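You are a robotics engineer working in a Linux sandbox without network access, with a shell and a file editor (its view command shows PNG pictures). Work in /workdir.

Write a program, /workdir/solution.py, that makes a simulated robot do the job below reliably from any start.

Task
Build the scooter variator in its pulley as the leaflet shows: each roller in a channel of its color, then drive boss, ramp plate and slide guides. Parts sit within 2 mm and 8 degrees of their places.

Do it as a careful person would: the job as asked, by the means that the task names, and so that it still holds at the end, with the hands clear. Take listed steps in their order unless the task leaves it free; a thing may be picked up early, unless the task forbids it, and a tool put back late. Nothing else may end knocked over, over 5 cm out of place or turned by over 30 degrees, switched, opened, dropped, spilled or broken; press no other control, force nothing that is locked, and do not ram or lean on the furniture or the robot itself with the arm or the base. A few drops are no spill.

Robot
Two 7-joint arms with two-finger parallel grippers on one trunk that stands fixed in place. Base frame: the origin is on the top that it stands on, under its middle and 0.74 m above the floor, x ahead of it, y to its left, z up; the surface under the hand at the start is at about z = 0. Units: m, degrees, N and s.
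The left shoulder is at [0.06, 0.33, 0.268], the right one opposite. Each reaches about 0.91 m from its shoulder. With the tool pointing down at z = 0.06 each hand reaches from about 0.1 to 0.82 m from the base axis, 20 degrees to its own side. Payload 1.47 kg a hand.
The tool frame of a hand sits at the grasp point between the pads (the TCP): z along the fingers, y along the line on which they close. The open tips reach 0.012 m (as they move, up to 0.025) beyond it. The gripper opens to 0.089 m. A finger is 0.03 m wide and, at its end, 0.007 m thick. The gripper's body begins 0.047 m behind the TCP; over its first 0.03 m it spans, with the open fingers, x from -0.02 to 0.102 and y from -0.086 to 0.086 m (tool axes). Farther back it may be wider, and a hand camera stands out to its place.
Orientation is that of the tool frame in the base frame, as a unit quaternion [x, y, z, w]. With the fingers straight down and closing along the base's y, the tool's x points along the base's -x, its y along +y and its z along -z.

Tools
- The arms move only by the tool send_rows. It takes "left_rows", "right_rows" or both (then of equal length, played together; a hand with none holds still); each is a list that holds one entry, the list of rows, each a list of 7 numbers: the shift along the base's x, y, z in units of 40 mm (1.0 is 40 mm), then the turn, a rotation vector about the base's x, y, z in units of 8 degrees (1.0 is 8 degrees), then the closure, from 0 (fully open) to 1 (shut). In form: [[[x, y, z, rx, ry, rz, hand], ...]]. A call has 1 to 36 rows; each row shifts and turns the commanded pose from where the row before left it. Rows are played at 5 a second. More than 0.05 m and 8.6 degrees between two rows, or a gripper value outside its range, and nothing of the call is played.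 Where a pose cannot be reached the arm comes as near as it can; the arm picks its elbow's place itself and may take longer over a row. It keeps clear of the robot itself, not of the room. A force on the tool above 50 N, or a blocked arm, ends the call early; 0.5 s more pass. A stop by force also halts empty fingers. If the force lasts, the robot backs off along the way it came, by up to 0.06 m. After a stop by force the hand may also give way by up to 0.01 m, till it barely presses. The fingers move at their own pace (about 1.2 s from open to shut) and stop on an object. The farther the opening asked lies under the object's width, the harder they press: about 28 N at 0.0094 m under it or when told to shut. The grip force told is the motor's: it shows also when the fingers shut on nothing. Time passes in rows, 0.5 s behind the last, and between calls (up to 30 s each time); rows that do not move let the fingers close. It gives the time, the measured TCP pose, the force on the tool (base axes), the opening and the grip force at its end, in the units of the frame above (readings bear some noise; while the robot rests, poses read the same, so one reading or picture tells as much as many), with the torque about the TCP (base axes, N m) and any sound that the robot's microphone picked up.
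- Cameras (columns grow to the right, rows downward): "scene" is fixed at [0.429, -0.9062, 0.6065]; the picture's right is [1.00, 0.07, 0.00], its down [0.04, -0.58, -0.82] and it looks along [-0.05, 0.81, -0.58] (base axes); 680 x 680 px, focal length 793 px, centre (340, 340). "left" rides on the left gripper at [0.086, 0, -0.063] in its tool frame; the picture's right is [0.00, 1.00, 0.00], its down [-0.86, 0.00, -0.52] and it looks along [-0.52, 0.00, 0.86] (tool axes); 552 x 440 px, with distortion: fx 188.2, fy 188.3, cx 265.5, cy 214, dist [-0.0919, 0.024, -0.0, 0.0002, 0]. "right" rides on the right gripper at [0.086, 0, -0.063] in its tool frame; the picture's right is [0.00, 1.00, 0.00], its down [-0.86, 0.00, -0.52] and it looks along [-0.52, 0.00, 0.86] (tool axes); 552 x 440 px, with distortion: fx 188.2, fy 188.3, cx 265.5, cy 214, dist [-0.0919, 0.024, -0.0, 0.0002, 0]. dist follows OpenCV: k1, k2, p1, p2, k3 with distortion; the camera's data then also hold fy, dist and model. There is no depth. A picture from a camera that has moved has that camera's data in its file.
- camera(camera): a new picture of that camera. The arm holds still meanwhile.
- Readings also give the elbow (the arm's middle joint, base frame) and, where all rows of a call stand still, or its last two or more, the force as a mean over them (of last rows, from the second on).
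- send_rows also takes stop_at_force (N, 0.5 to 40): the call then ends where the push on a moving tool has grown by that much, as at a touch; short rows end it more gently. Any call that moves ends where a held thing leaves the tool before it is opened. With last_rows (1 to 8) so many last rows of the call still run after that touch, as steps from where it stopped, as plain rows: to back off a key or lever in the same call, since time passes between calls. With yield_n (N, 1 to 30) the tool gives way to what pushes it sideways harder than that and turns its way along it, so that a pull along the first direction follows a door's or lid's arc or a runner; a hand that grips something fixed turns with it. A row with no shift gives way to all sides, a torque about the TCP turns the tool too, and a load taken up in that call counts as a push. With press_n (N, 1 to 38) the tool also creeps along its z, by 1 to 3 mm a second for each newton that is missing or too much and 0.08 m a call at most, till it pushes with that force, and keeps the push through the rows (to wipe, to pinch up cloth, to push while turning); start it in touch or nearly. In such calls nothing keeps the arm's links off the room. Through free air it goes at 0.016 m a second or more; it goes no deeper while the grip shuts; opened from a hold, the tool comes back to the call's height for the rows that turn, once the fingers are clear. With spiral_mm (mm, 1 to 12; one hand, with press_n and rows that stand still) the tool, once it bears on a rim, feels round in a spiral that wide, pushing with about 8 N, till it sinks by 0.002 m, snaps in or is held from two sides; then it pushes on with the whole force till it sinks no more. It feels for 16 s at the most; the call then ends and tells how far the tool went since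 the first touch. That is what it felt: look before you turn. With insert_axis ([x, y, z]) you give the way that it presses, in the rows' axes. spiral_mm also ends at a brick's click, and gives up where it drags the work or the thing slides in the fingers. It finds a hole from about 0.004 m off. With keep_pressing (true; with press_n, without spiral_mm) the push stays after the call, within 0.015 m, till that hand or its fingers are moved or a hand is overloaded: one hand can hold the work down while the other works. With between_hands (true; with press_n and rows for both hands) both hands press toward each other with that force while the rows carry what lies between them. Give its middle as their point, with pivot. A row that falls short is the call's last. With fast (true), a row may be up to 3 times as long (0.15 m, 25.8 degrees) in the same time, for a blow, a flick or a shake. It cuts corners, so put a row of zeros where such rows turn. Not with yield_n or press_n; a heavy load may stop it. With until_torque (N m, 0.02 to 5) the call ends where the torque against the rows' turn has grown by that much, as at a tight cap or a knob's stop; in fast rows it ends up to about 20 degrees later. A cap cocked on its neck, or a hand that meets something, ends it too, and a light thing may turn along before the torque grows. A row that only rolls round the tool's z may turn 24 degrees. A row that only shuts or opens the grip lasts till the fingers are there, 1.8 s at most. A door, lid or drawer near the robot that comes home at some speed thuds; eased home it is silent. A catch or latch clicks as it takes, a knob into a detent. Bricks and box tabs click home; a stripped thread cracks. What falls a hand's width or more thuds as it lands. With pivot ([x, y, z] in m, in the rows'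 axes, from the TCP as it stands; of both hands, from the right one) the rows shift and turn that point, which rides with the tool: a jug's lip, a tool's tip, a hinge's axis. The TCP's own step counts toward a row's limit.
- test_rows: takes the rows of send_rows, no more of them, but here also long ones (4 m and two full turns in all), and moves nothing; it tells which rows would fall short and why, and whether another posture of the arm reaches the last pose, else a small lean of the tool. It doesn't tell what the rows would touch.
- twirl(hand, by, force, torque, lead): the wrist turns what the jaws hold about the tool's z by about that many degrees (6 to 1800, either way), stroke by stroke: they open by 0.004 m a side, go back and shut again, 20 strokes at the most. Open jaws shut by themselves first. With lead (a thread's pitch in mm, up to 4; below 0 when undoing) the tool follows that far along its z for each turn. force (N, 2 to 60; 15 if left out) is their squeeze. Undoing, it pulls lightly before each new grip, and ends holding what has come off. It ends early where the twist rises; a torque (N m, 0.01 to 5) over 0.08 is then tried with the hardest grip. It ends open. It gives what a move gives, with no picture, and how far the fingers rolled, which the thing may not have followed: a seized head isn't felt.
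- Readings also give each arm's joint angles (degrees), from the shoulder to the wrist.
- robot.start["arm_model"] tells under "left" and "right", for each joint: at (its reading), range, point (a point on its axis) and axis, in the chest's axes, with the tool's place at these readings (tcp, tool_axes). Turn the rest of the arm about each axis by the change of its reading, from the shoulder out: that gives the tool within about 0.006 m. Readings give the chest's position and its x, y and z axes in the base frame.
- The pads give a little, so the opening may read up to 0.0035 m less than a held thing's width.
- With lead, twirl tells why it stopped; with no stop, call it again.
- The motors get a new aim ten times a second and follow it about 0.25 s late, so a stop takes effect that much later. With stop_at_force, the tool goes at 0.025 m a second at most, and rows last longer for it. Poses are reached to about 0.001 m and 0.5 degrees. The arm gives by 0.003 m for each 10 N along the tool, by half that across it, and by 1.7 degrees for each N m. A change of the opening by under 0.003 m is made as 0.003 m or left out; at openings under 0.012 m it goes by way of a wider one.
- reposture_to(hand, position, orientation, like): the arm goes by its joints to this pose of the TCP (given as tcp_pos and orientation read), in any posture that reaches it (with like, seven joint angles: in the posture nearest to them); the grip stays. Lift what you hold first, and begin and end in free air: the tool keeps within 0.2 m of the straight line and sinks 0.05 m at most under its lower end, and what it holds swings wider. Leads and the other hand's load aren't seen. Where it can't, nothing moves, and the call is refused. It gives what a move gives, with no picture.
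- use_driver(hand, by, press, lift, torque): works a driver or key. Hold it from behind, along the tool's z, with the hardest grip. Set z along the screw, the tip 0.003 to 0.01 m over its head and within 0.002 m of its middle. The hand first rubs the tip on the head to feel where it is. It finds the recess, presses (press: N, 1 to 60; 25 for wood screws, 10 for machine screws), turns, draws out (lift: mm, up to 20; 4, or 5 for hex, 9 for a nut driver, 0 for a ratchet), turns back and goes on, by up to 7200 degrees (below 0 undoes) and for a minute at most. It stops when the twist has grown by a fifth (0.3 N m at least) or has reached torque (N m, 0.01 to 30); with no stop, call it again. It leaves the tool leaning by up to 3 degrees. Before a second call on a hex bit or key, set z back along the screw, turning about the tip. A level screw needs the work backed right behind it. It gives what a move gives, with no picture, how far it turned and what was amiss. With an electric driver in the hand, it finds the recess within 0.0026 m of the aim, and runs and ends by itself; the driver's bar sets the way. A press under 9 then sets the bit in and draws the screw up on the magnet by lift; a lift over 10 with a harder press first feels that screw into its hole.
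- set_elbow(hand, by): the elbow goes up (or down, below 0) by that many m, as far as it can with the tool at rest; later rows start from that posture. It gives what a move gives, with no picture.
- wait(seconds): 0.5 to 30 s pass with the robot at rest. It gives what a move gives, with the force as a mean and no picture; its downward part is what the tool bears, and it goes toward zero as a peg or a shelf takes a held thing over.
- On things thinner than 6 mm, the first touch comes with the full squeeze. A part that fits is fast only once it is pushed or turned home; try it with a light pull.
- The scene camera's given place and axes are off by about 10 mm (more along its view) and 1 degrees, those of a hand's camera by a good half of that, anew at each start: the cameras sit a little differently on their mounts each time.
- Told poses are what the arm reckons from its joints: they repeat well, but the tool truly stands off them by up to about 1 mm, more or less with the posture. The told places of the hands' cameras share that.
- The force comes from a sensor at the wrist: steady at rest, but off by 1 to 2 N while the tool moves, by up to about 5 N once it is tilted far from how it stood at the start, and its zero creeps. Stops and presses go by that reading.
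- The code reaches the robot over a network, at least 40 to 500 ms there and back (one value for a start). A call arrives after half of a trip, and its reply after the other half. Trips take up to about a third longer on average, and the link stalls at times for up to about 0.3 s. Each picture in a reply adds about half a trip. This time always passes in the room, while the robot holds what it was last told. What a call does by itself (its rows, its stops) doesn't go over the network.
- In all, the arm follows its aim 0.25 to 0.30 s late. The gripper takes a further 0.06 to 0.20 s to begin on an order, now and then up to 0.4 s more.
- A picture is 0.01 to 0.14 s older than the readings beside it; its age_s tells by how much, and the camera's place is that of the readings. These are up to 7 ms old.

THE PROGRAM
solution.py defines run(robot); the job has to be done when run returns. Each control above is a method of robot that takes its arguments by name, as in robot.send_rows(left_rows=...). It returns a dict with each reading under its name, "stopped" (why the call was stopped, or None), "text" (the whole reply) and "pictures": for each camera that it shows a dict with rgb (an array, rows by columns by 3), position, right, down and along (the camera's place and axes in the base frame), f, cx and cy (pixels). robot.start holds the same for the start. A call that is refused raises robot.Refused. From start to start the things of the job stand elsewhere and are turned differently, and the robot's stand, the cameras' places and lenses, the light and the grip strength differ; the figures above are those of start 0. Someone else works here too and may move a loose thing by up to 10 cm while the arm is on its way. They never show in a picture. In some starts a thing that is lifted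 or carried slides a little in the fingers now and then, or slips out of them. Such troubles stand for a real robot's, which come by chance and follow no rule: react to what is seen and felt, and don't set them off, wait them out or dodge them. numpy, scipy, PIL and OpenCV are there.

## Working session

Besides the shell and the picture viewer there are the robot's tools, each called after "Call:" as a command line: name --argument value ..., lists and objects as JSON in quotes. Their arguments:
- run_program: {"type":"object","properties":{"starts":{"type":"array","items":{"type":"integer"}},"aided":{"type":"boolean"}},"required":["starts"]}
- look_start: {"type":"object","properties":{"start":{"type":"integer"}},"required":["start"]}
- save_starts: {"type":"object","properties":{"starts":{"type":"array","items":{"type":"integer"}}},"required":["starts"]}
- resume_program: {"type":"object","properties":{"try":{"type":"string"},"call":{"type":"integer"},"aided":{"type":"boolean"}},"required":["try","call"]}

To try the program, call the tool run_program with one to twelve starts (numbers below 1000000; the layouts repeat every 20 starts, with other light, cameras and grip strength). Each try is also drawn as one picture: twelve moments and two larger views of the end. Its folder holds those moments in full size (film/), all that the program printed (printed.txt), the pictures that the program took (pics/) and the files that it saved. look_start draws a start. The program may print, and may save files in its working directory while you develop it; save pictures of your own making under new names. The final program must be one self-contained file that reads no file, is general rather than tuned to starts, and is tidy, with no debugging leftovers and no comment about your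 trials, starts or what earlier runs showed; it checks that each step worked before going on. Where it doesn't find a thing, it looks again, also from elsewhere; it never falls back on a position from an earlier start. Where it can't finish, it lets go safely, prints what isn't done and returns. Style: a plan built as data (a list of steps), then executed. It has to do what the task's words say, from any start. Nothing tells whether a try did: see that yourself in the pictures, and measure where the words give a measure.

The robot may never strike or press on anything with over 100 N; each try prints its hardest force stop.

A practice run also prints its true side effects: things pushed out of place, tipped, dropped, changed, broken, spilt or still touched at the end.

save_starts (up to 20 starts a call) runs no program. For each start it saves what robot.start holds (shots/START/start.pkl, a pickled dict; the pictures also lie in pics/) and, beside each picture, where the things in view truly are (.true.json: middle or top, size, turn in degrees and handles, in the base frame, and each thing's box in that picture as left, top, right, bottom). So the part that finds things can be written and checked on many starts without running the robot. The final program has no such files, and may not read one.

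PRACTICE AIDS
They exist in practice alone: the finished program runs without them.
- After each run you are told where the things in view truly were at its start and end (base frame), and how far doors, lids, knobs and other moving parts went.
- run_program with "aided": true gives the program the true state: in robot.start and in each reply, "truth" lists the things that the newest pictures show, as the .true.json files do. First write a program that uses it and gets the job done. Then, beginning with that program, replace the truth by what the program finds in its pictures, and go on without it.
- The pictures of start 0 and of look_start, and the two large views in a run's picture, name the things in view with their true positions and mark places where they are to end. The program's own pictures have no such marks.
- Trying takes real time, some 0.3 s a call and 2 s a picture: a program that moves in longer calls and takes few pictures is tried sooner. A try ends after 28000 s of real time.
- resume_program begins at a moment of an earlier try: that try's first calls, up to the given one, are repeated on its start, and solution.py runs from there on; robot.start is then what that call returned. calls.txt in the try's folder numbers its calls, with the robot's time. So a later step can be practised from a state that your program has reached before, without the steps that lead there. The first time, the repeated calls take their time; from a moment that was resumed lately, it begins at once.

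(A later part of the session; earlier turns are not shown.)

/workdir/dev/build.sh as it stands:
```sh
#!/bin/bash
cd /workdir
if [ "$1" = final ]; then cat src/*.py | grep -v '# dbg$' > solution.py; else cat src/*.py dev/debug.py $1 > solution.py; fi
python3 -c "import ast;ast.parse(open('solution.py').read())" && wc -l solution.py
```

```bash
cd /workdir; dev/build.sh final; sed -n 1,480p solution.py
```

```text
2034 solution.py
"""Builds the scooter variator: rollers, drive boss, ramp plate, slide guides.

The hand cameras find every part by fitting its shape to the pictures; the pulley's colour
marks calibrate them. Lengths are in metres, angles in degrees, all in the base frame.
"""
import itertools
from collections import Counter
from contextlib import suppress
from copy import copy
from dataclasses import dataclass, field, replace
from functools import cached_property

import cv2
import numpy as np
from scipy.ndimage import map_coordinates
from scipy.optimize import least_squares
from scipy.spatial.transform import Rotation

MM = 0.001
UP = np.array([0.0, 0.0, 1.0])
HANDS = ("left", "right")


class Failed(Exception):
    """A step could not be carried out."""


class NoWay(Failed):
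    """A hand cannot get where it should."""


class Dropped(Failed):
    """A part has left the fingers."""


# ---------------------------------------------------------------- geometry

def turn(axis, degrees):
    """Rotation matrix (or a stack of them) about the axis 'x', 'y' or 'z'."""
    angle = np.radians(np.asarray(degrees, float))
    k = "xyz".index(axis)
    i, j = (k + 1) % 3, (k + 2) % 3
    matrix = np.zeros(angle.shape + (3, 3))
    matrix[..., k, k] = 1
    matrix[..., i, i] = matrix[..., j, j] = np.cos(angle)
    matrix[..., j, i] = np.sin(angle)
    matrix[..., i, j] = -np.sin(angle)
    return matrix


def wrap(degrees, period=360):
    return (degrees + period / 2) % period - period / 2


def bearing(vector):
    vector = np.asarray(vector)
    return np.degrees(np.arctan2(vector[..., 1], vector[..., 0]))


def norm(vector):
    return np.linalg.norm(vector, axis=-1)


def polar(radius, degrees, z=0.0):
    radius, angle, z = np.broadcast_arrays(radius, np.radians(degrees), z)
    return np.stack([radius * np.cos(angle), radius * np.sin(angle), z], -1)


def ring(radius, z, count):
    return polar(radius, np.arange(count) * 360 / count, z)


def lattice(*axes):
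    """All combinations of the values on the axes, one to a row."""
    return np.stack(np.meshgrid(*axes, indexing="ij"), -1).reshape(-1, len(axes)).astype(float)


def span(half, step):
    return np.arange(-half, half + step / 2, step)


def placed(points, spots):
    """The points, set down at each spot (x, y, yaw)."""
    spots = np.asarray(spots, float)
    return points @ np.swapaxes(turn("z", spots[..., 2]), -1, -2) + (spots * [1, 1, 0])[..., None, :]


# ---------------------------------------------------------------- pictures

MAT_COLOUR = np.array([0.80, 1.0, 0.83], np.float32)


def ramp(value, zero, one):
    return np.clip((value - zero) / (one - zero), 0, 1)


def finger_reach(opening):
    """How far the finger tips stand out beyond the TCP."""
    return 0.0255 - 0.0135 * (opening / 0.089) ** 3


class View:
    """A hand camera's picture. mount is the camera's shift and turn from its told place."""

    def __init__(self, picture, mount, tool=None, opening=None):
        self.picture, self.tool, self.opening = picture, tool, opening
        self.size = np.array(picture["rgb"].shape[1::-1])
        self.focal = np.array([picture["f"], picture.get("fy", picture["f"])])
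        self.centre = np.array([picture["cx"], picture["cy"]])
        self.lens = np.array(picture.get("dist", np.zeros(5)), float)
        self.set_mount(mount)

    def set_mount(self, mount):
        told = np.column_stack([self.picture[name] for name in ("right", "down", "along")])
        told = Rotation.from_matrix(told)
        self.position = self.picture["position"] + told.apply(mount[:3])
        self.axes = (told * Rotation.from_rotvec(mount[3:], degrees=True)).as_matrix()

    def project(self, points):
        local = (points - self.position) @ self.axes
        depth = np.maximum(local[..., 2], 1e-3)
        x, y = local[..., 0] / depth, local[..., 1] / depth
        k1, k2, p1, p2, k3 = self.lens
        r2 = np.minimum(x * x + y * y, 9.0)
        scale = 1 + r2 * (k1 + r2 * (k2 + r2 * k3))
        bent = np.stack([x * scale + 2 * p1 * x * y + p2 * (r2 + 2 * x * x),
                         y * scale + 2 * p2 * x * y + p1 * (r2 + 2 * y * y)], -1)
        return bent * self.focal + self.centre

    def rays(self, pixels):
        pixels = np.asarray(pixels, float)
        flat = ((pixels - self.centre) / self.focal).reshape(-1, 1, 2)
        flat = cv2.undistortPointsIter(flat, np.eye(3), self.lens, None, None, (3, 20, 1e-8))
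        rays = np.column_stack([flat[:, 0], np.ones(len(flat))]) @ self.axes.T
        return (rays / norm(rays)[:, None]).reshape(pixels.shape[:-1] + (3,))

    def at_height(self, pixels, z):
        rays = self.rays(pixels)
        return self.position + rays * (z - self.position[2]) / np.minimum(rays[..., 2:], -1e-3)

    def sample(self, image, points):
        """The image's values where the points show; nan outside the picture."""
        pixels = np.rint(self.project(points))
        inside = ((pixels >= 0) & (pixels < self.size)).all(-1)
        pixels = np.clip(pixels, 0, self.size - 1).astype(int)
        return np.where(inside, image[pixels[..., 1], pixels[..., 0]], np.nan)

    def shows(self, material, points):
        """How much the points look like the material; nan where they are not seen."""
        return self.sample(np.where(self.clear, self.looks[material], np.nan), points)

    def without(self, points):
        """The same view, but blind to all that shows within the outline of these points."""
        view, clear = copy(self), np.uint8(self.clear)
        ahead = points[(points - self.position) @ self.axes[:, 2] > 0.02]
        if len(ahead):
            cv2.fillConvexPoly(clear, cv2.convexHull(np.int32(self.project(ahead))), 0)
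        view.clear = clear > 0
        return view

    @cached_property
    def clear(self):
        """Where the hand's own fingers and body do not show."""
        clear = np.ones(self.size[::-1], np.uint8)
        clear[int(0.75 * self.size[1]):] = 0
        if self.tool is not None:
            pad, tip = self.opening / 2, finger_reach(self.opening)
            for side in (-1, 1):
                finger = [(x, side * y, z) for x in (-0.0165, 0.0165) for y, z in (
                    (pad - 0.0008, tip + 0.001), (pad + 0.009, tip + 0.001), (pad + 0.016, tip - 0.035),
                    (pad - 0.0008, -0.05), (pad + 0.05, -0.05))]
                cv2.fillConvexPoly(clear, cv2.convexHull(np.int32(self.project(carry(self.tool, finger)))), 0)
        return clear > 0

    @cached_property
    def colours(self):
        """The picture, balanced on the green mat, whose brightness becomes 1."""
        rgb = self.picture["rgb"].astype(np.float32)
        red, green, blue = np.moveaxis(cv2.blur(rgb, (5, 5)), -1, 0)
        greenish = (green ** 2 > 1.2 * red * blue) & (green < 1.75 * np.minimum(red, blue)) \
            & (red < 1.35 * blue) & (blue < 1.55 * red) & (green > 25)
        if greenish.mean() < 0.01:
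            return rgb / max(float(np.median(rgb)), 1.0)
        return rgb * (MAT_COLOUR / np.median(rgb[greenish], axis=0).clip(1))

    @cached_property
    def tints(self):
        """How green or brown it is and, weakly, how bright: an image that shadows change little."""
        red, green, blue = np.moveaxis(np.log(cv2.GaussianBlur(self.colours, (0, 0), 0.5) + 0.15), -1, 0)
        return np.dstack([np.maximum(2 * (2 * green - red - blue), 1.2 * (red - blue)), 0.2 * (red + green + blue)])

    @cached_property
    def looks(self):
        """For each material, how much each pixel looks like it (0 to 1)."""
        red, green, blue = np.moveaxis(cv2.GaussianBlur(self.colours, (0, 0), 0.8) + 0.02, -1, 0)
        r, b = red / green, blue / green
        neutral = ramp(np.minimum(r, b), 0.80, 0.88) * ramp(np.maximum(r, b), 0.88, 0.95) \
            * ramp(np.maximum(r, b), 1.25, 1.15)
        mat = ramp(np.maximum(r, b), 0.97, 0.90) * ramp(np.minimum(r, b), 0.60, 0.68) * ramp(green, 0.25, 0.35)
        wood = ramp(r, 0.9, 0.97) * ramp(r, 2.0, 1.8) * ramp(b, 0.45, 0.52) * ramp(b, 0.85, 0.79) * ramp(red, 0.35, 0.5)
        colourless = (1 - mat - wood) * ramp(red - blue, 0.15 + 0.3 * green, 0.1 + 0.22 * green)
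        glare = ramp(green, 1.4, 1.7) * ramp(red - blue, 0.45, 0.65)
        return {
            "mat": mat,
            "ground": mat + wood,
            "gold": np.maximum(ramp(b, 0.62, 0.48), glare) * ramp(r, 1.55, 1.42) * ramp(r, 0.9, 1.05),
            "steel": colourless,
            "paper": neutral * ramp(green, 0.55, 0.8),
            "grey": neutral * ramp(green, 0.35, 0.55),
            "dark": colourless * ramp(np.maximum(red, green), 0.8, 0.6),
            "red": ramp(r, 1.7, 2.3) * ramp(red, 0.3, 0.45) * ramp(b, 0.55, 0.7),
            "yellow": ramp(b, 0.42, 0.28) * ramp(r, 1.55, 1.42) * ramp(r, 0.9, 1.05),
        }


def match(views, pattern, spots):
    """How well a pattern of (points, material, weight) fits the views at each spot."""
    total = np.zeros(len(spots))
    for points, material, weight in pattern:
        points = placed(points, spots)
        values = np.array([view.sample(view.looks[material], points) for view in views])
        seen = np.isfinite(values).sum((0, 2))
        total += weight * np.nansum(values, (0, 2)) / np.maximum(seen, values.shape[2])
    return total


def best_match(views, pattern, spots):
    scores = np.concatenate([match(views, pattern, spots[i:i + 4000]) for i in range(0, len(spots), 4000)])
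    return spots[scores.argmax()], scores.max()


# ---------------------------------------------------------------- the parts' shapes

NOTCH_END, NOTCH_HALF_WIDTH = 40.0, 5.35     # in mm, like all figures of the shapes


@dataclass
class Solid:
    """A band between two loops of points, with a shade label for each face."""
    lower: np.ndarray
    upper: np.ndarray
    sides: list
    ends: tuple
    hollow: bool = False    # a gap with a shade of its own, which hides nothing


def tube(radius, z0, z1, sides, ends, count=24):
    return Solid(ring(radius, z0, count) * MM, ring(radius, z1, count) * MM,
                 [sides[i * len(sides) // count] for i in range(count)], ends)


def slotted(back, half_width, half_slot, z):
    half = [(back, half_width), (7.5, half_width), (7.5, half_slot), (-0.8, half_slot)]
    return np.array([(x, -y, z) for x, y in half] + [(x, y, z) for x, y in half[::-1]]) * MM


def plate_outline(z):
    """The plate's rim, dipping at the six ramps, with a notch at 0, 120 and 240 degrees."""
    notch = [(r, side * NOTCH_HALF_WIDTH, z) for r, side in ((52.75, -1), (NOTCH_END, -1), (NOTCH_END, 1), (52.75, 1))]
    angles = np.array([12, 17, 30, 43, 48, 60, 72, 77, 90, 103, 108])
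    dips = 6.5 * (abs(wrap(angles - 30, 60)) < 15)
    third = np.vstack([notch, polar(53, angles, z - dips)])
    return np.vstack([third @ turn("z", angle).T for angle in (0, 120, 240)]) * MM


SLOT = np.array([(-0.8, -2.3, 0), (7.5, -2.3, 0), (7.5, 2.3, 0), (-0.8, 2.3, 0)]) * MM
GUIDE_SIDES = [1, 2, 5, 6, 7, 2, 3, 4]
SHAPES = {
    "roller": [tube(10, -7.5, 7.5, [1], (2, 2)),
               *(tube(7, z, z + 0.01, [3], (3, 3), 16) for z in (-7.51, 7.5)),
               *(tube(2.5, z, z + 0.01, [4], (4, 4), 8) for z in (-7.52, 7.51))],
    "boss": [tube(13, 0, 32.5, [1, 2, 3, 4, 5, 6], (7, 7)), tube(16, 32.5, 34, [7], (7, 8)),
             tube(10, 34, 48.5, [9, 10, 11, 12, 13, 14], (7, 7)), tube(9.3, 48.5, 50, [15], (7, 16)),
             tube(5.8, 50, 50.01, [17], (17, 17))],
    "plate": [Solid(plate_outline(6.5), plate_outline(9), [1] * 45, (1, 1)),
              tube(16, 9, 19, [1], (1, 1)), tube(11, 19, 19.01, [2], (2, 2))],
    "guide": [Solid(slotted(-4.7, 4.4, 3.1, 0), slotted(-5.5, 5.1, 2.2, 5), GUIDE_SIDES, (8, 8)),
              Solid(slotted(-7.5, 8.5, 2.2, 5), slotted(-7.5, 8.5, 2.2, 15), GUIDE_SIDES, (8, 9)),
              Solid(SLOT, SLOT + 0.015 * UP, [10] * 4, (10, 10), hollow=True)],
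}


def frame(axes=np.eye(3), origin=(0, 0, 0)):
    matrix = np.eye(4)
    matrix[:3, :3], matrix[:3, 3] = axes, origin
    return matrix


def carry(matrix, points):
    return np.asarray(points) @ matrix[:3, :3].T + matrix[:3, 3]


def corners(shape):
    return np.vstack([loop for solid in shape for loop in (solid.lower, solid.upper)])


class Window:
    """The part of a view round a shape, to be compared with drawings of that shape."""
    FINE = 5

    def __init__(self, view, image, shape, where, margin):
        self.view, self.shape = view, shape
        pixels = view.project(carry(where, corners(shape)))
        self.low = np.clip(pixels.min(0) - margin, 0, view.size - 2).astype(int)
        high = np.clip(pixels.max(0) + margin + 1, self.low + 2, view.size).astype(int)
        self.size = high - self.low
        crop = np.s_[self.low[1]:high[1], self.low[0]:high[0]]
        self.image = np.atleast_3d(image[crop]).astype(np.float32)
        outline = np.zeros(self.size[::-1], np.uint8)
        cv2.fillConvexPoly(outline, cv2.convexHull(np.int32(pixels - self.low)), 1)
        near = cv2.distanceTransform(1 - outline, cv2.DIST_L2, 3) <= margin
        self.used = near & view.clear[crop]

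    def labels(self, where):
        canvas = np.zeros(self.size[::-1] * self.FINE, np.uint8)
        eye = carry(np.linalg.inv(where), self.view.position)

        def drawing_order(solid):
            return not solid.hollow, -abs(eye[2] - (solid.lower + solid.upper)[:, 2].mean() / 2)

        for solid in sorted(self.shape, key=drawing_order):
            pixels = self.view.project(carry(where, [solid.lower, solid.upper]))
            lower, upper = np.rint(((pixels - self.low + 0.5) * self.FINE - 0.5) * 16).astype(np.int32)
            after = np.roll(np.arange(len(lower)), -1)
            middles = (solid.lower + solid.lower[after]) / 2
            normals = np.cross(solid.lower[after] - solid.lower, solid.upper - solid.lower)
            facing = ((eye - middles) * normals).sum(1) > 0
            for i in np.argsort(-norm(middles - eye)):
                if facing[i]:
                    quad = np.array([lower[i], lower[after[i]], upper[after[i]], upper[i]])
                    cv2.fillConvexPoly(canvas, quad, solid.sides[i], shift=4)
            if eye[2] < solid.lower[:, 2].min():
                cv2.fillPoly(canvas, [lower], solid.ends[0], shift=4)
            if eye[2] > solid.upper[:, 2].max():
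                cv2.fillPoly(canvas, [upper], solid.ends[1], shift=4)
        return canvas

    def blurred(self, image, sigma):
        return cv2.GaussianBlur(image, (0, 0), sigma).reshape(*self.used.shape, -1)[self.used]

    def drawing(self, labels, shades, sigma):
        shrunk = cv2.resize(shades[labels], tuple(self.size), interpolation=cv2.INTER_AREA)
        return self.blurred(shrunk, np.hypot(sigma, 0.5))

    def compare(self, where, sigma):
        """The shade of each face that fits best, and what then remains of the picture."""
        labels = self.labels(where)
        present = np.flatnonzero(np.bincount(labels.ravel()))
        cover = np.hstack([self.drawing(labels, np.float32(np.arange(20) == k), sigma) for k in present])
        seen = self.blurred(self.image, sigma)
        shades = np.zeros((20, seen.shape[1]), np.float32)
        shades[:] = mean = seen.mean(0) if len(seen) else 0
        shades[present] += np.linalg.solve(cover.T @ cover + 0.05 * np.eye(len(present)), cover.T @ (seen - mean))
        return shades, seen - cover @ shades[present], seen - mean


@dataclass
class Fit:
    where: np.ndarray
    misfit: float       # the share of the picture's contrast that the shape leaves unexplained


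def nudged(where, twist, pivot):
    axes = Rotation.from_rotvec(twist[3:], degrees=True).as_matrix()
    return frame(axes, pivot - axes @ pivot + twist[:3]) @ where


def shift(direction, leeway=0.01):
    """A freedom for fit_shape: (trial step, likely size in steps)."""
    return np.r_[np.asarray(direction) * 0.3 * MM, 0, 0, 0], leeway / (0.3 * MM)


def spin(axis, leeway=30.0):
    return np.r_[0, 0, 0, np.asarray(axis) * 0.8], leeway / 0.8


def fit_shape(views, paint, shape, where, freedoms):
    """Moves the shape, within its freedoms, till its drawing matches paint(view) in all views."""
    steps = np.array([step for step, _ in freedoms])
    stiffness = np.array([leeway for _, leeway in freedoms]) ** -2.0
    start, pivot = where, carry(where, corners(shape)).mean(0)
    moved = np.zeros(len(steps))
    images = [paint(view) for view in views]
    for sigma in (2.5, 1.3, 0.6):
        windows = [Window(v, image, shape, where, 3 + 3 * sigma) for v, image in zip(views, images)]
        for _ in range(6):
            normal, pull = np.diag(stiffness), -stiffness * moved
            compared = [window.compare(where, sigma) for window in windows]
            trials = [[nudged(start, (moved + way * unit) @ steps, pivot) for way in (1, -1)]
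                      for unit in np.eye(len(steps))]
            for window, (shades, rest, _) in zip(windows, compared):
                if not len(rest):
                    continue
                ends = [[window.drawing(window.labels(trial), shades, sigma) for trial in pair] for pair in trials]
                slopes = np.array([(plus - minus).ravel() / 2 for plus, minus in ends])
                noise = (rest ** 2).mean() + 1e-6
                weights = 1 / (noise + rest.ravel() ** 2 / 6) / (8 + 12 * sigma ** 2)
                normal = normal + (slopes * weights) @ slopes.T
                pull = pull + (slopes * weights) @ rest.ravel()
            change = np.linalg.solve(normal, pull)
            moved = moved + change / max(1, abs(change).max() / (5 * sigma))
            where = nudged(start, moved @ steps, pivot)
            if abs(change).max() < 0.15 * sigma:
                break
    misfit = sum((rest ** 2).sum() for _, rest, _ in compared) + 1e-6
    return Fit(where, misfit / (sum((all_ ** 2).sum() for _, _, all_ in compared) + 1e-6))


# ---------------------------------------------------------------- the pulley

RIM_Z, HUB_Z, FIN_Z = 45.0 * MM, 46.0 * MM, 60.0 * MM
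CHANNELS = {"red": (0, 120, 240), "yellow": (60, 180, 300)}
STAND = ((0.081, 0.014), (0.068, 0.027), (0.061, 0.066))     # radius and top of its tiers, with the pulley
FINS, GUIDE_RADIUS = (30, 150, 270), 46.0 * MM


@dataclass
class Edges:
    """Points at which a warm colour ends, with the ways out of that colour and along its edge."""
    points: np.ndarray
    outward: np.ndarray
    along: np.ndarray

    @classmethod
    def repeated(cls, rows, angles):
        return cls(*(np.vstack([np.array(vectors, float) @ t.T for t in turn("z", angles)]) for vectors in zip(*rows)))

    def find(self, view, where, reach):
        """Where they show, near their expected places: (whether each does, pixels, normals)."""
        points = carry(where, self.points)
        pixels = view.project(points)
        along, outward = (view.project(carry(where, self.points + 1e-4 * way)) - pixels
                          for way in (self.along, self.outward))
        normals = along[:, ::-1] * [1, -1] / norm(along)[:, None].clip(1e-9)
        normals *= np.sign((normals * outward).sum(1))[:, None]
        offsets = span(reach + 0.75, 0.25)
        line = pixels[:, None] + normals[:, None] * offsets[:, None]
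        warmth = view.colours[..., 0] - view.colours[..., 2]
        profile = map_coordinates(warmth, [line[..., 1], line[..., 0]], order=3, prefilter=False)
        fall, offsets = profile[:, :-4] - profile[:, 4:], offsets[2:-2]
        peak = fall[:, 1:-1].argmax(1) + 1
        before, top, after = (fall[np.arange(len(peak)), peak + k] for k in (-1, 0, 1))
        found = offsets[peak] + 0.125 * (before - after) / np.minimum(before - 2 * top + after, -1e-9)
        shows = (top >= np.maximum(before, after)) & (top > 0.05) & (view.sample(view.clear, points) > 0)
        return shows, pixels + normals * found[:, None], normals


def mark_edges(inner, outer, half_width, count):
    """The edges of a colour mark that runs from one (radius, z) to another."""
    inner, outer = (np.array([r, 0, z]) * MM for r, z in (inner, outer))
    radial, across = (outer - inner) / norm(outer - inner), np.array([0, 1.0, 0])
    for side in (-1, 1):
        for t in np.linspace(0.25, 0.75, count):
            yield inner + t * (outer - inner) + side * half_width * MM * across, side * across, radial
        for t in (-0.55, 0, 0.55):
            yield (outer if side > 0 else inner) + t * half_width * MM * across, side * radial, across


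def plate_edges():
    """The edges of the plate's flat top in and between its notches."""
    radial, across = np.eye(3)[:2]
    for side in (-1, 1):
        for r in np.linspace(41.5, 51, 7):
            yield np.array([r, side * NOTCH_HALF_WIDTH, 9]) * MM, -side * across, radial
        for y in (1, 2.3, 3.6):
            yield np.array([NOTCH_END, side * y, 9]) * MM, radial, across
        for angle in side * np.array([8.5, 12.5]), 60 + side * np.array([2.5, 7.5]):
            yield from zip(polar(52.5, angle, 9) * MM, polar(1, angle), polar(1, angle + 90))


MARKS = Edges.repeated([*mark_edges((56.9, 45.0), (60.0, 45.0), 6.05, 2),
                        *mark_edges((36.3, 28.2), (54.2, 34.5), 5.9, 4)], range(0, 360, 60))
PLATE_EDGES = Edges.repeated(list(plate_edges()), (0, 120, 240))


def pulley_frame(spot):
    """spot is (x, y, yaw of a red channel, height offset)."""
    return frame(turn("z", spot[2]), [spot[0], spot[1], spot[3]])
```

```bash
cd /workdir; sleep 1; cat src/*.py | grep -v '# dbg$' | sed -n 480,900p
```

```text
def stand_outline(spot, top):
    """Points round the stand with the pulley in it, up to that height."""
    tiers = [(STAND[0][0], 0.0), *STAND]
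    return np.vstack([ring(radius + MM, min(z, top), 36) for radius, z in tiers]) + [*spot[:2], 0]


def hidden_in_pulley(eye, points):
    """Which points the pulley's own rim, hub or walls hide from the eye (in its frame)."""
    ways = (eye - points) / norm(eye - points)[:, None]
    path = points[:, None] + ways[:, None] * np.arange(0.004, 0.04, 0.001)[:, None]
    radius, z = norm(path[..., :2]), path[..., 2]
    aside = abs(radius * np.sin(np.radians(wrap(bearing(path), 60))))
    walls = (abs(aside - 0.0095) < 0.002) & (z < 0.0345 + 0.13 * radius) & (radius < 0.06)
    return (walls | ((z < HUB_Z) & ((radius < 0.021) | (abs(radius - 0.058) < 0.003)))).any(1)


def fit_pulley(views, spots, mount=None, rim_only=False):
    """Refines the pulley's spot, starting from one guess for each view.

    With a mount, that is refined too and set on the views. Returns (spot, mount, the number
    of edges per view that agree)."""
    spot, calibrating = np.mean(spots, 0), mount is not None
    scale = np.array([MM, MM, 1, MM] + [MM, MM, MM, 1, 1, 1] * calibrating)
    origin = np.r_[spot[:3], 0, np.zeros(6 * calibrating)]
    leeway = np.array([50, 50, 50, 0.01 if calibrating else 1.0] + [10, 10, 10, 2, 2, 2] * calibrating)
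    values = (np.r_[spot, mount if calibrating else []] - origin) / scale
    on_rim = MARKS.points[:, 2] > RIM_Z - MM

    def errors(values):
        now = origin + values * scale
        points = carry(pulley_frame(now[:4]), MARKS.points)
        result = []
        for view, (shows, pixels, normals) in zip(views, edges):
            if calibrating:
                view.set_mount(now[4:])
            result.append(((view.project(points) - pixels) * normals).sum(1)[shows])
        return np.concatenate(result + [0.3 * values / leeway])

    for reach in (2.5, 1.5, 1.25):
        edges = [MARKS.find(view, pulley_frame(guess), reach) for view, guess in zip(views, spots)]
        for view, guess, (shows, _, _) in zip(views, spots, edges):
            eye = carry(np.linalg.inv(pulley_frame(guess)), view.position)
            shows &= on_rim if rim_only else on_rim | ~hidden_in_pulley(eye, MARKS.points)
        values = least_squares(errors, values, loss="soft_l1", f_scale=0.15).x
        agreeing = (abs(errors(values)[:-len(values)]) < 0.5).sum() / len(views)
        now = origin + values * scale
        spots = [now[:4]] * len(views)
    return now[:4], now[4:], agreeing


def fit_plate(view, where):
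    """Refines the frame of a level plate by its notches. Returns it and how many edges agree."""
    eye = carry(np.linalg.inv(where), view.position)
    wall_shows = ((eye - PLATE_EDGES.points) * PLATE_EDGES.outward).sum(1) > 0
    edges = replace(PLATE_EDGES, points=PLATE_EDGES.points - 0.0025 * UP * wall_shows[:, None])

    def moved(values):
        return where @ frame(turn("z", values[2]), [values[0] * MM, values[1] * MM, 0])

    def errors(values):
        misses = ((view.project(carry(moved(values), edges.points)) - pixels) * normals).sum(1)
        return np.r_[misses[shows], values / 30]

    fits = []
    for yaw in (0, -5, 5):
        values = np.array([0.0, 0.0, yaw])
        for reach in (5, 2.5, 1.5):
            shows, pixels, normals = edges.find(view, moved(values), reach)
            values = least_squares(errors, values, loss="soft_l1", f_scale=0.2).x
        fits.append((moved(values), (abs(errors(values)[:-3]) < 0.6).sum()))
    return max(fits, key=lambda fit: fit[1])


def notch_offsets(spot, plate):
    """For each fin, how far the plate's notch lies from its place there: (outward, sideways)."""
    notches = carry(np.linalg.inv(pulley_frame(spot)) @ plate, polar(GUIDE_RADIUS, (0, 120, 240)))
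    offsets = {fin: (notches @ turn("z", fin))[:, :2] - [GUIDE_RADIUS, 0] for fin in FINS}
    return {fin: min(three, key=norm) for fin, three in offsets.items()}


def marks_pattern(rim_only=False):
    pattern = []
    for colour, angles in CHANNELS.items():
        turns = [turn("z", angle).T for angle in angles]
        rim = np.vstack([polar(58.4 * MM, [-3.5, 0, 3.5], RIM_Z) @ t for t in turns])
        floor = np.array([(r, y, 0.0155 + 0.35 * r) for r, y in lattice([0.039, 0.045, 0.051], [-0.004, 0.004])])
        material = "gold" if colour == "yellow" else colour
        pattern.append((rim, material, 1))
        if not rim_only:
            pattern.append((np.vstack([floor @ t for t in turns]), material, 1))
    return pattern


def spot_pulley(views):
    """The pulley's rough place, by its round look, and how well it fits."""
    pattern = [(ring(0.005, 0.04, 5), "dark", 1), (ring(0.045, 0.032, 24), "red", 3),
               (ring(0.045, 0.032, 24), "gold", 1), (ring(0.028, 0.035, 12), "grey", 1),
               (ring(0.05, 0.04, 16), "mat", -1), (ring(0.073, 0.008, 16), "dark", 1),
               (ring(0.11, 0.0, 16), "mat", 1), (ring(0.028, 0.035, 12), "gold", -2)]
    return best_match(views, pattern, lattice(np.arange(0.1, 0.7, 0.006), span(0.6, 0.006), [0]))


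def match_marks(view, centre, reach, yaws, rim_only=False, heights=(0.0,)):
    """The spot near centre at which the colour marks fit the view best, and how well."""
    found = []
    for height in heights:
        pattern = [(points + height * UP, *rest) for points, *rest in marks_pattern(rim_only)]
        spots = lattice(span(reach, 0.002), span(reach, 0.002), yaws) + [*centre[:2], 0]
        spot, _ = best_match([view], pattern, spots)
        spots = spot + lattice(span(0.002, 0.0005), span(0.002, 0.0005), span(3, 0.75))
        spot, score = best_match([view], pattern, spots)
        found.append((np.r_[spot, height], score / len(pattern)))
    return max(found, key=lambda option: option[1])


# ---------------------------------------------------------------- the room

LEAFLET_HALF_WIDTH, LEAFLET_HALF_DEPTH, LEAFLET_HEIGHT, LEAFLET_LEAN = 0.21, 0.0965, 0.265, 0.60


def leaflet_face(across, heights):
    across, z = lattice(across, heights).T
    return np.column_stack([across, z * LEAFLET_LEAN - LEAFLET_HALF_DEPTH, z])


def find_leaflet(views):
    """The leaflet's spot (x, y, yaw) and how well it fits."""
    def pattern(gap):
        across, heights = span(0.2, 0.04), np.linspace(0.03, 0.23, 4)
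        inner, outer = LEAFLET_HALF_WIDTH - gap, LEAFLET_HALF_WIDTH + gap
        front = leaflet_face(across, [0]) - [0, gap, 0]
        return [(leaflet_face(across, [gap]), "paper", 1), (front, "mat", 1),
                (leaflet_face([-inner, inner], heights), "paper", 1),
                (leaflet_face([-outer, outer], heights), "paper", -1),
                (leaflet_face(across[::2], [LEAFLET_HEIGHT - gap]), "paper", 0.5),
                (leaflet_face(across[::2], [LEAFLET_HEIGHT + gap]), "paper", -0.5)]

    spots = lattice(np.arange(0.3, 0.85, 0.025), span(0.6, 0.025), np.arange(-180, 1, 7.5))
    spot, score = best_match(views, pattern(0.02), spots)
    for gap, step in ((0.012, 0.008), (0.007, 0.003)):
        near = lattice(span(4 * step, step), span(4 * step, step), span(800 * step, 200 * step))
        spot, score = best_match(views, pattern(gap), spot + near)
    return spot, score


def mat_points(view):
    """Points on the outline of the bare mat, as far as the view shows it clearly."""
    mat = cv2.morphologyEx((view.looks["mat"] > 0.5).astype(np.uint8), cv2.MORPH_OPEN, np.ones((9, 9)))
    count, labels, stats, _ = cv2.connectedComponentsWithStats(mat)
    if count < 2:
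        return np.zeros((0, 2))
    rows, columns = np.nonzero((labels == 1 + stats[1:, cv2.CC_STAT_AREA].argmax())[::3, ::3])
    points = view.at_height(np.column_stack([columns, rows]) * 3, 0.0)
    return points[norm(points - view.position) < 2.6 * view.position[2], :2]


SHOULDERS = {"left": np.array([0.06, 0.33, 0.268]), "right": np.array([0.06, -0.33, 0.268])}
ROBOT_POSTS = np.array([(0.0, 0.0, 0.05, 0.12), *((*shoulder[:2], *size) for shoulder in SHOULDERS.values()
                                                  for size in ((0.062, 0.33), (0.072, 0.015)))])
CLUTTER_DEPTH, CLUTTER_HEIGHT, LEAFLET_MARGIN = 0.17, 0.21, 0.015
CELL = 0.01
CELLS = lattice(np.arange(0, 0.85, CELL), span(0.85, CELL), [0]).reshape(85, -1, 3)


def post_gap(points, posts):
    """How far each point is from the nearest of these upright cylinders (x, y, radius, top)."""
    beside = norm(points[..., None, :2] - posts[:, :2]) - posts[:, 2]
    return np.maximum(beside, points[..., 2:] - posts[:, 3]).min(-1)


class Room:
    """What the hands keep clear of. Behind the leaflet, all beyond the mat seen so far is wall."""

    def __init__(self, leaflet):
        self.from_leaflet = frame(turn("z", leaflet[2]), [*leaflet[:2], 0])
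        self.backward = polar(1, leaflet[2] + 90 + span(9, 3))
        feet = carry(self.from_leaflet, lattice([-LEAFLET_HALF_WIDTH, LEAFLET_HALF_WIDTH], [LEAFLET_HALF_DEPTH], [0]))
        self.depths = (feet @ self.backward.T).max(0)
        self.seen = np.zeros(CELLS.shape[:2], bool)     # the cells in which the mat has shown
        self.clearing = np.zeros(3)                     # a circle (x, y, radius) in which nothing stands by the wall

    def note_mat(self, view):
        self.depths = np.maximum(self.depths, (mat_points(view) @ self.backward[:, :2].T).max(0, initial=-1))
        self.seen |= view.shows("mat", CELLS) > 0.5

    def open_up(self, place, radius):
        """Lets the hands near the wall, as far round a part of that radius as the mat has shown there."""
        distances, wall = norm((CELLS - place)[..., :2]), self.wall_gap(CELLS)
        taken = ~self.seen & (wall > 0.03) & (wall < CLUTTER_DEPTH) & (distances > radius + 0.02)
        self.clearing = np.r_[place[:2], distances[taken].min(initial=0.25) - 0.025]

    def wall_gap(self, points):
        return (self.depths - points @ self.backward.T).min(-1)

    def leaflet_gap(self, points):
        across, back, z = np.moveaxis(carry(np.linalg.inv(self.from_leaflet), points), -1, 0)
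        face = (z * LEAFLET_LEAN - LEAFLET_HALF_DEPTH - back) / np.hypot(1, LEAFLET_LEAN)
        gaps = np.stack([abs(across) - LEAFLET_HALF_WIDTH, face, z - LEAFLET_HEIGHT], -1)
        return np.where(gaps.max(-1) > 0, norm(gaps.clip(0)), gaps.max(-1))

    def gap(self, points, posts=(), leaflet_margin=LEAFLET_MARGIN):
        """The room to spare round each point."""
        wall, z = self.wall_gap(points), points[..., 2]
        clutter = np.maximum.reduce([wall - CLUTTER_DEPTH, z - CLUTTER_HEIGHT,
                                     self.clearing[2] - norm(points[..., :2] - self.clearing[:2])])
        return np.minimum.reduce([z, wall - 0.03, clutter, self.leaflet_gap(points) - leaflet_margin,
                                  post_gap(points, np.array([*ROBOT_POSTS, *posts]))])

    def holds(self, view, point):
        """Whether what shows at this point lies on the mat, rather than being the leaflet or the robot."""
        sight = np.linspace(view.position, view.at_height(view.project(point), 0.01), 40)
        return min(self.leaflet_gap(sight).min(), post_gap(sight, ROBOT_POSTS).min(), self.wall_gap(point) - 0.1) > 0


# ---------------------------------------------------------------- finding the parts

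@dataclass(frozen=True)
class Kind:
    name: str
    shape: str
    material: str
    size: tuple         # least and greatest square root of the area that it covers in a picture
    middle: float       # the height at which it shows where it waits
    radius: float
    top: float

    @property
    def solids(self):
        return SHAPES[self.shape]

    def paint(self, view):
        """The image in which it stands out best."""
        if self is YELLOW:
            return (view.looks["yellow"] + view.looks["gold"]) / 2
        return view.tints if self in (BOSS, GUIDE) else view.looks[self.material]


RED = Kind("red roller", "roller", "red", (0.009, 0.029), 0.020, 0.0115, 0.030)
YELLOW = Kind("yellow roller", "roller", "yellow", (0.011, 0.028), 0.020, 0.0115, 0.030)
BOSS = Kind("drive boss", "boss", "steel", (0.018, 0.048), 0.033, 0.016, 0.050)
PLATE = Kind("ramp plate", "plate", "gold", (0.045, 0.115), 0.009, 0.053, 0.019)
GUIDE = Kind("slide guide", "guide", "dark", (0.0085, 0.031), 0.007, 0.011, 0.015)
KINDS = (PLATE, BOSS, RED, YELLOW, GUIDE)
DOUBTFUL = 1.5

LYING, REST_Z, REST_BARS_Z = turn("x", -90), 0.010, 0.014
# How each shape can come to rest, the usual way first: (axes, headings that look different).
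ATTITUDES = {
    "roller": [(LYING, range(0, 180, 20)), (np.eye(3), [0]), (turn("x", -45), range(0, 360, 20))],
    "boss": [(np.eye(3), [0]), (turn("x", -84.7), range(0, 360, 20)), (turn("x", 180), [0])],
    "plate": [(np.eye(3), range(0, 120, 10)),
              *((turn("x", 30) @ turn("z", yaw), range(0, 360, 30)) for yaw in (0, 40, 80))],
    "guide": [*((turn("x", angle), range(0, 360, 20)) for angle in (0, 180, 90, -90, 49, -49)),
              *((turn("y", angle), range(0, 360, 20)) for angle in (90, -90, -60))],
}


@dataclass(eq=False)
class Part:
    kind: Kind
    position: np.ndarray
    doubt: float                # grows with the camera's distance and with an odd look
    where: np.ndarray = None    # its frame, once it has been examined
    astray: bool = False        # it lies on the pulley, out of its seat
    clutter: list = field(default_factory=list)
    refused: list = field(default_factory=list)     # the (hand, direct) ways that have failed on it
    tried: list = field(default_factory=list)       # and the headings from which they did

    @property
    def post(self):
        return (*self.position[:2], self.kind.radius, self.kind.top)


def filled(mask):
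    """The mask, with each of its patches filled out to a convex one."""
    outlines = cv2.findContours(mask, cv2.RETR_EXTERNAL, cv2.CHAIN_APPROX_SIMPLE)[0]
    result = mask.copy()
    for outline in outlines:
        cv2.fillConvexPoly(result, cv2.convexHull(outline), 1)
    return result


def blobs(view, kind):
    """The patches in a view that have the colour and size of this kind of part.

    A roller is doubtful amid its own colour; any other part unless it stands alone on the mat or the rest."""
    looks, square = view.looks, np.ones((3, 3))
    things = cv2.morphologyEx(np.uint8((looks["ground"] < 0.5) | ~view.clear), cv2.MORPH_CLOSE, square)
    _, thing_at, thing_stats, _ = cv2.connectedComponentsWithStats(things)
    mask, red = (cv2.morphologyEx(np.uint8((looks[name] > least) & view.clear), cv2.MORPH_CLOSE, square)
                 for name, least in ((kind.material, 0.5), ("red", 0.2)))
    if kind.shape == "roller":      # a red roller's brass core belongs to it
        mask = filled(red) if kind is RED else filled(mask) & ~filled(red)
    _, labels, stats, middles = cv2.connectedComponentsWithStats(mask)
    for k in np.flatnonzero(stats[1:, cv2.CC_STAT_AREA] >= 12) + 1:
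        left, top, width, _, area = stats[k]
        ray, right, down = view.rays(middles[k] + [[0, 0], [1, 0], [0, 1]])
        position = view.at_height(middles[k], kind.middle)
        distance = norm(position - view.position)
        size = distance * np.sqrt(area * norm(np.cross(right - ray, down - ray)))
        if ray[2] > -0.4 or not kind.size[0] < size < kind.size[1]:
            continue
        patch = labels == k
        straggling = area < 2.5 * np.linalg.eigvalsh(np.cov(np.nonzero(patch))).max()
        if straggling or (kind is BOSS and looks["grey"][patch].mean() < 0.1):
            continue
        around = position * [1, 1, 0] + ring(kind.radius + 0.016, 0.0, 16)
        own, ground = (np.nan_to_num(view.sample(looks[name], around)).mean()
                       for name in ("gold" if kind is YELLOW else kind.material, "ground"))
        whole = min(left, top, view.size[0] - left - width) > 0
        alone = whole and area > 0.6 * thing_stats[thing_at[patch].max(), cv2.CC_STAT_AREA]
        if kind.shape == "roller":
            yield Part(kind, position, distance + 0.3 * (not whole) + (DOUBTFUL + own) * (own > 0.35))
        elif own < 0.4 and ground > 0.4:
            yield Part(kind, position, distance + (1 - ground) + DOUBTFUL * (not alone))


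def gone(view, part):
    """Whether the view shows that the part is no longer where it was."""
    offset = part.position - view.position
    if norm(offset) > part.doubt + 0.3:
        return False
    if part.kind.shape == "roller" and norm(offset[:2]) < 0.7 * abs(offset[2]):
        points = part.position + np.vstack([ring(radius, 0, 8) for radius in (0.005, 0.009)])
        return (view.shows(part.kind.material, points) < 0.3).all()
    return (view.shows("ground", part.position + ring(0.55 * part.kind.radius, 0, 6)) > 0.8).all()


def crossing(views, points):
    """The point nearest to the lines of sight through these points, and how far they miss it."""
    ways = [(point - view.position) / norm(point - view.position) for view, point in zip(views, points)]
    across = [np.eye(3) - np.outer(way, way) for way in ways]
    point = np.linalg.solve(sum(across), sum(a @ view.position for a, view in zip(across, views)))
    return point, max(norm(a @ (point - view.position)) for a, view in zip(across, views))


def misfit_of(views, kind, where):
    compared = [Window(view, kind.paint(view), kind.solids, where, 7).compare(where, 1.3) for view in views]
    rest, whole = (sum((result[k] ** 2 + 1e-4).sum() + 1e-9 for result in compared) for k in (1, 2))
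    return rest / whole


def refit(views, kind, where, tilting=False):
    freedoms = [shift([1, 0, 0]), shift([0, 1, 0]), shift(UP, 0.003)]
    turns = [np.eye(3)[k] for k in range(3)] if tilting else [UP]
    if kind.shape in ("roller", "boss"):
        turns = list(where[:3, :2].T) if tilting else turns[:int(abs(where[2, 2]) < 0.99)]
    return fit_shape(views, kind.paint, kind.solids, where, freedoms + [spin(axis) for axis in turns])


def hover(kind, where):
    """How far the part would be above the mat or the rollers' rest, whichever is nearer."""
    lowest = carry(where, corners(kind.solids))[:, 2].min()
    return min(lowest, lowest - REST_Z, key=abs)


def rested(kind, where):
    """The frame, moved down or up onto what it lies on, if that is near."""
    gap = hover(kind, where)
    return frame(origin=-gap * UP) @ where if gap < 0.004 else where


def identify(views, kind, centre, perched):
    """The frame in which the part's shape fits the views best; the first looks down on it.

    It is tried at the height of the centre and, unless it is perched on something, on the mat."""
    points, pixel = corners(kind.solids), views[0].project(centre)
    guesses = []
    for rank, (axes, headings) in enumerate(ATTITUDES[kind.shape]):
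        turned = points @ axes.T
        middle, lowest = (turned.min(0) + turned.max(0)) / 2, turned[:, 2].min()
        resting = middle[2] - lowest
        heights = [resting] if centre[2] < resting + 0.004 else [centre[2]] if perched else [resting, centre[2]]
        for z, heading in lattice(heights, headings):
            where = frame(turn("z", heading), views[0].at_height(pixel, z)) @ frame(axes, -middle)
            guesses.append((misfit_of(views, kind, where), rank, where))
    guesses.sort(key=lambda guess: guess[0])
    usual, unusual = ([guess for guess in guesses if bool(guess[1]) == odd] for odd in (False, True))
    fits = [(refit(views, kind, where), rank) for _, rank, where in usual[:3] + unusual[:8]]

    def unlikely(fit, rank):
        return fit.misfit * (1.15 if rank else 1) * min(1 + ((hover(kind, fit.where) + MM) / 0.004) ** 2, 2)

    level = min(fits, key=lambda pair: unlikely(*pair))[0]
    tilted = refit(views, kind, level.where, tilting=True)
    tilt = np.degrees(np.arccos(np.clip(tilted.where[2, :3] @ level.where[2, :3], -1, 1)))
    sunk = carry(tilted.where, points)[:, 2].min() < -0.002
    return tilted if tilt > 7 and not sunk and tilted.misfit < 0.8 * level.misfit - 0.02 else level


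def clutter_round(views, kind, where):
    """Low posts for whatever lies or stands right next to a part."""
    points = carry(where, corners(kind.solids))
    cells = lattice(span(0.04, 0.004), span(0.04, 0.004), [0.008]) + points.mean(0) * [1, 1, 0]
    outline = cv2.convexHull(np.float32(views[0].project(points)))
    beside = [cv2.pointPolygonTest(outline, tuple(pixel), True) < -4 for pixel in views[0].project(cells)]
    taken = np.all([view.sample(view.looks["mat"], cells) < 0.3 for view in views], 0)
    return [(x, y, 0.002, 0.012) for x, y, _ in cells[taken & beside]]


# ---------------------------------------------------------------- moving a hand
# A pose is (x, y, z, yaw, lean): the TCP, the heading in which the camera looks, and the
# tool's turn from upright about the line on which the fingers close.

DOWN = np.diag([-1.0, 1.0, -1.0])
FULL_OPENING, FINGER_HALF_WIDTH, CARRY_Z, CLEAR_Z = 0.089, 0.015, 0.071, 0.12
UPPER_ARM, FOREARM, WRIST_OFFSET, FLANGE = 0.298, 0.351, 0.076, 0.247
HAND_BALLS = np.array([
    (0, 0, -0.07, 0.028), (0, 0.035, -0.07, 0.028), (0, -0.035, -0.07, 0.028),
    (0, 0.02, -0.105, 0.04), (0, -0.02, -0.105, 0.04), (0, 0, -0.15, 0.046), (0, 0, -0.2, 0.048),
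    (0, 0, -0.25, 0.052), (0.088, 0, -0.068, 0.024), (0.06, 0, -0.09, 0.014),
    (-0.042, 0.015, -0.09, 0.027), (-0.042, -0.015, -0.09, 0.027)])


def tool_axes(poses):
    return turn("z", poses[..., 3]) @ DOWN @ turn("y", poses[..., 4])


def tool_frame(pose):
    return frame(tool_axes(pose), pose[:3])
```

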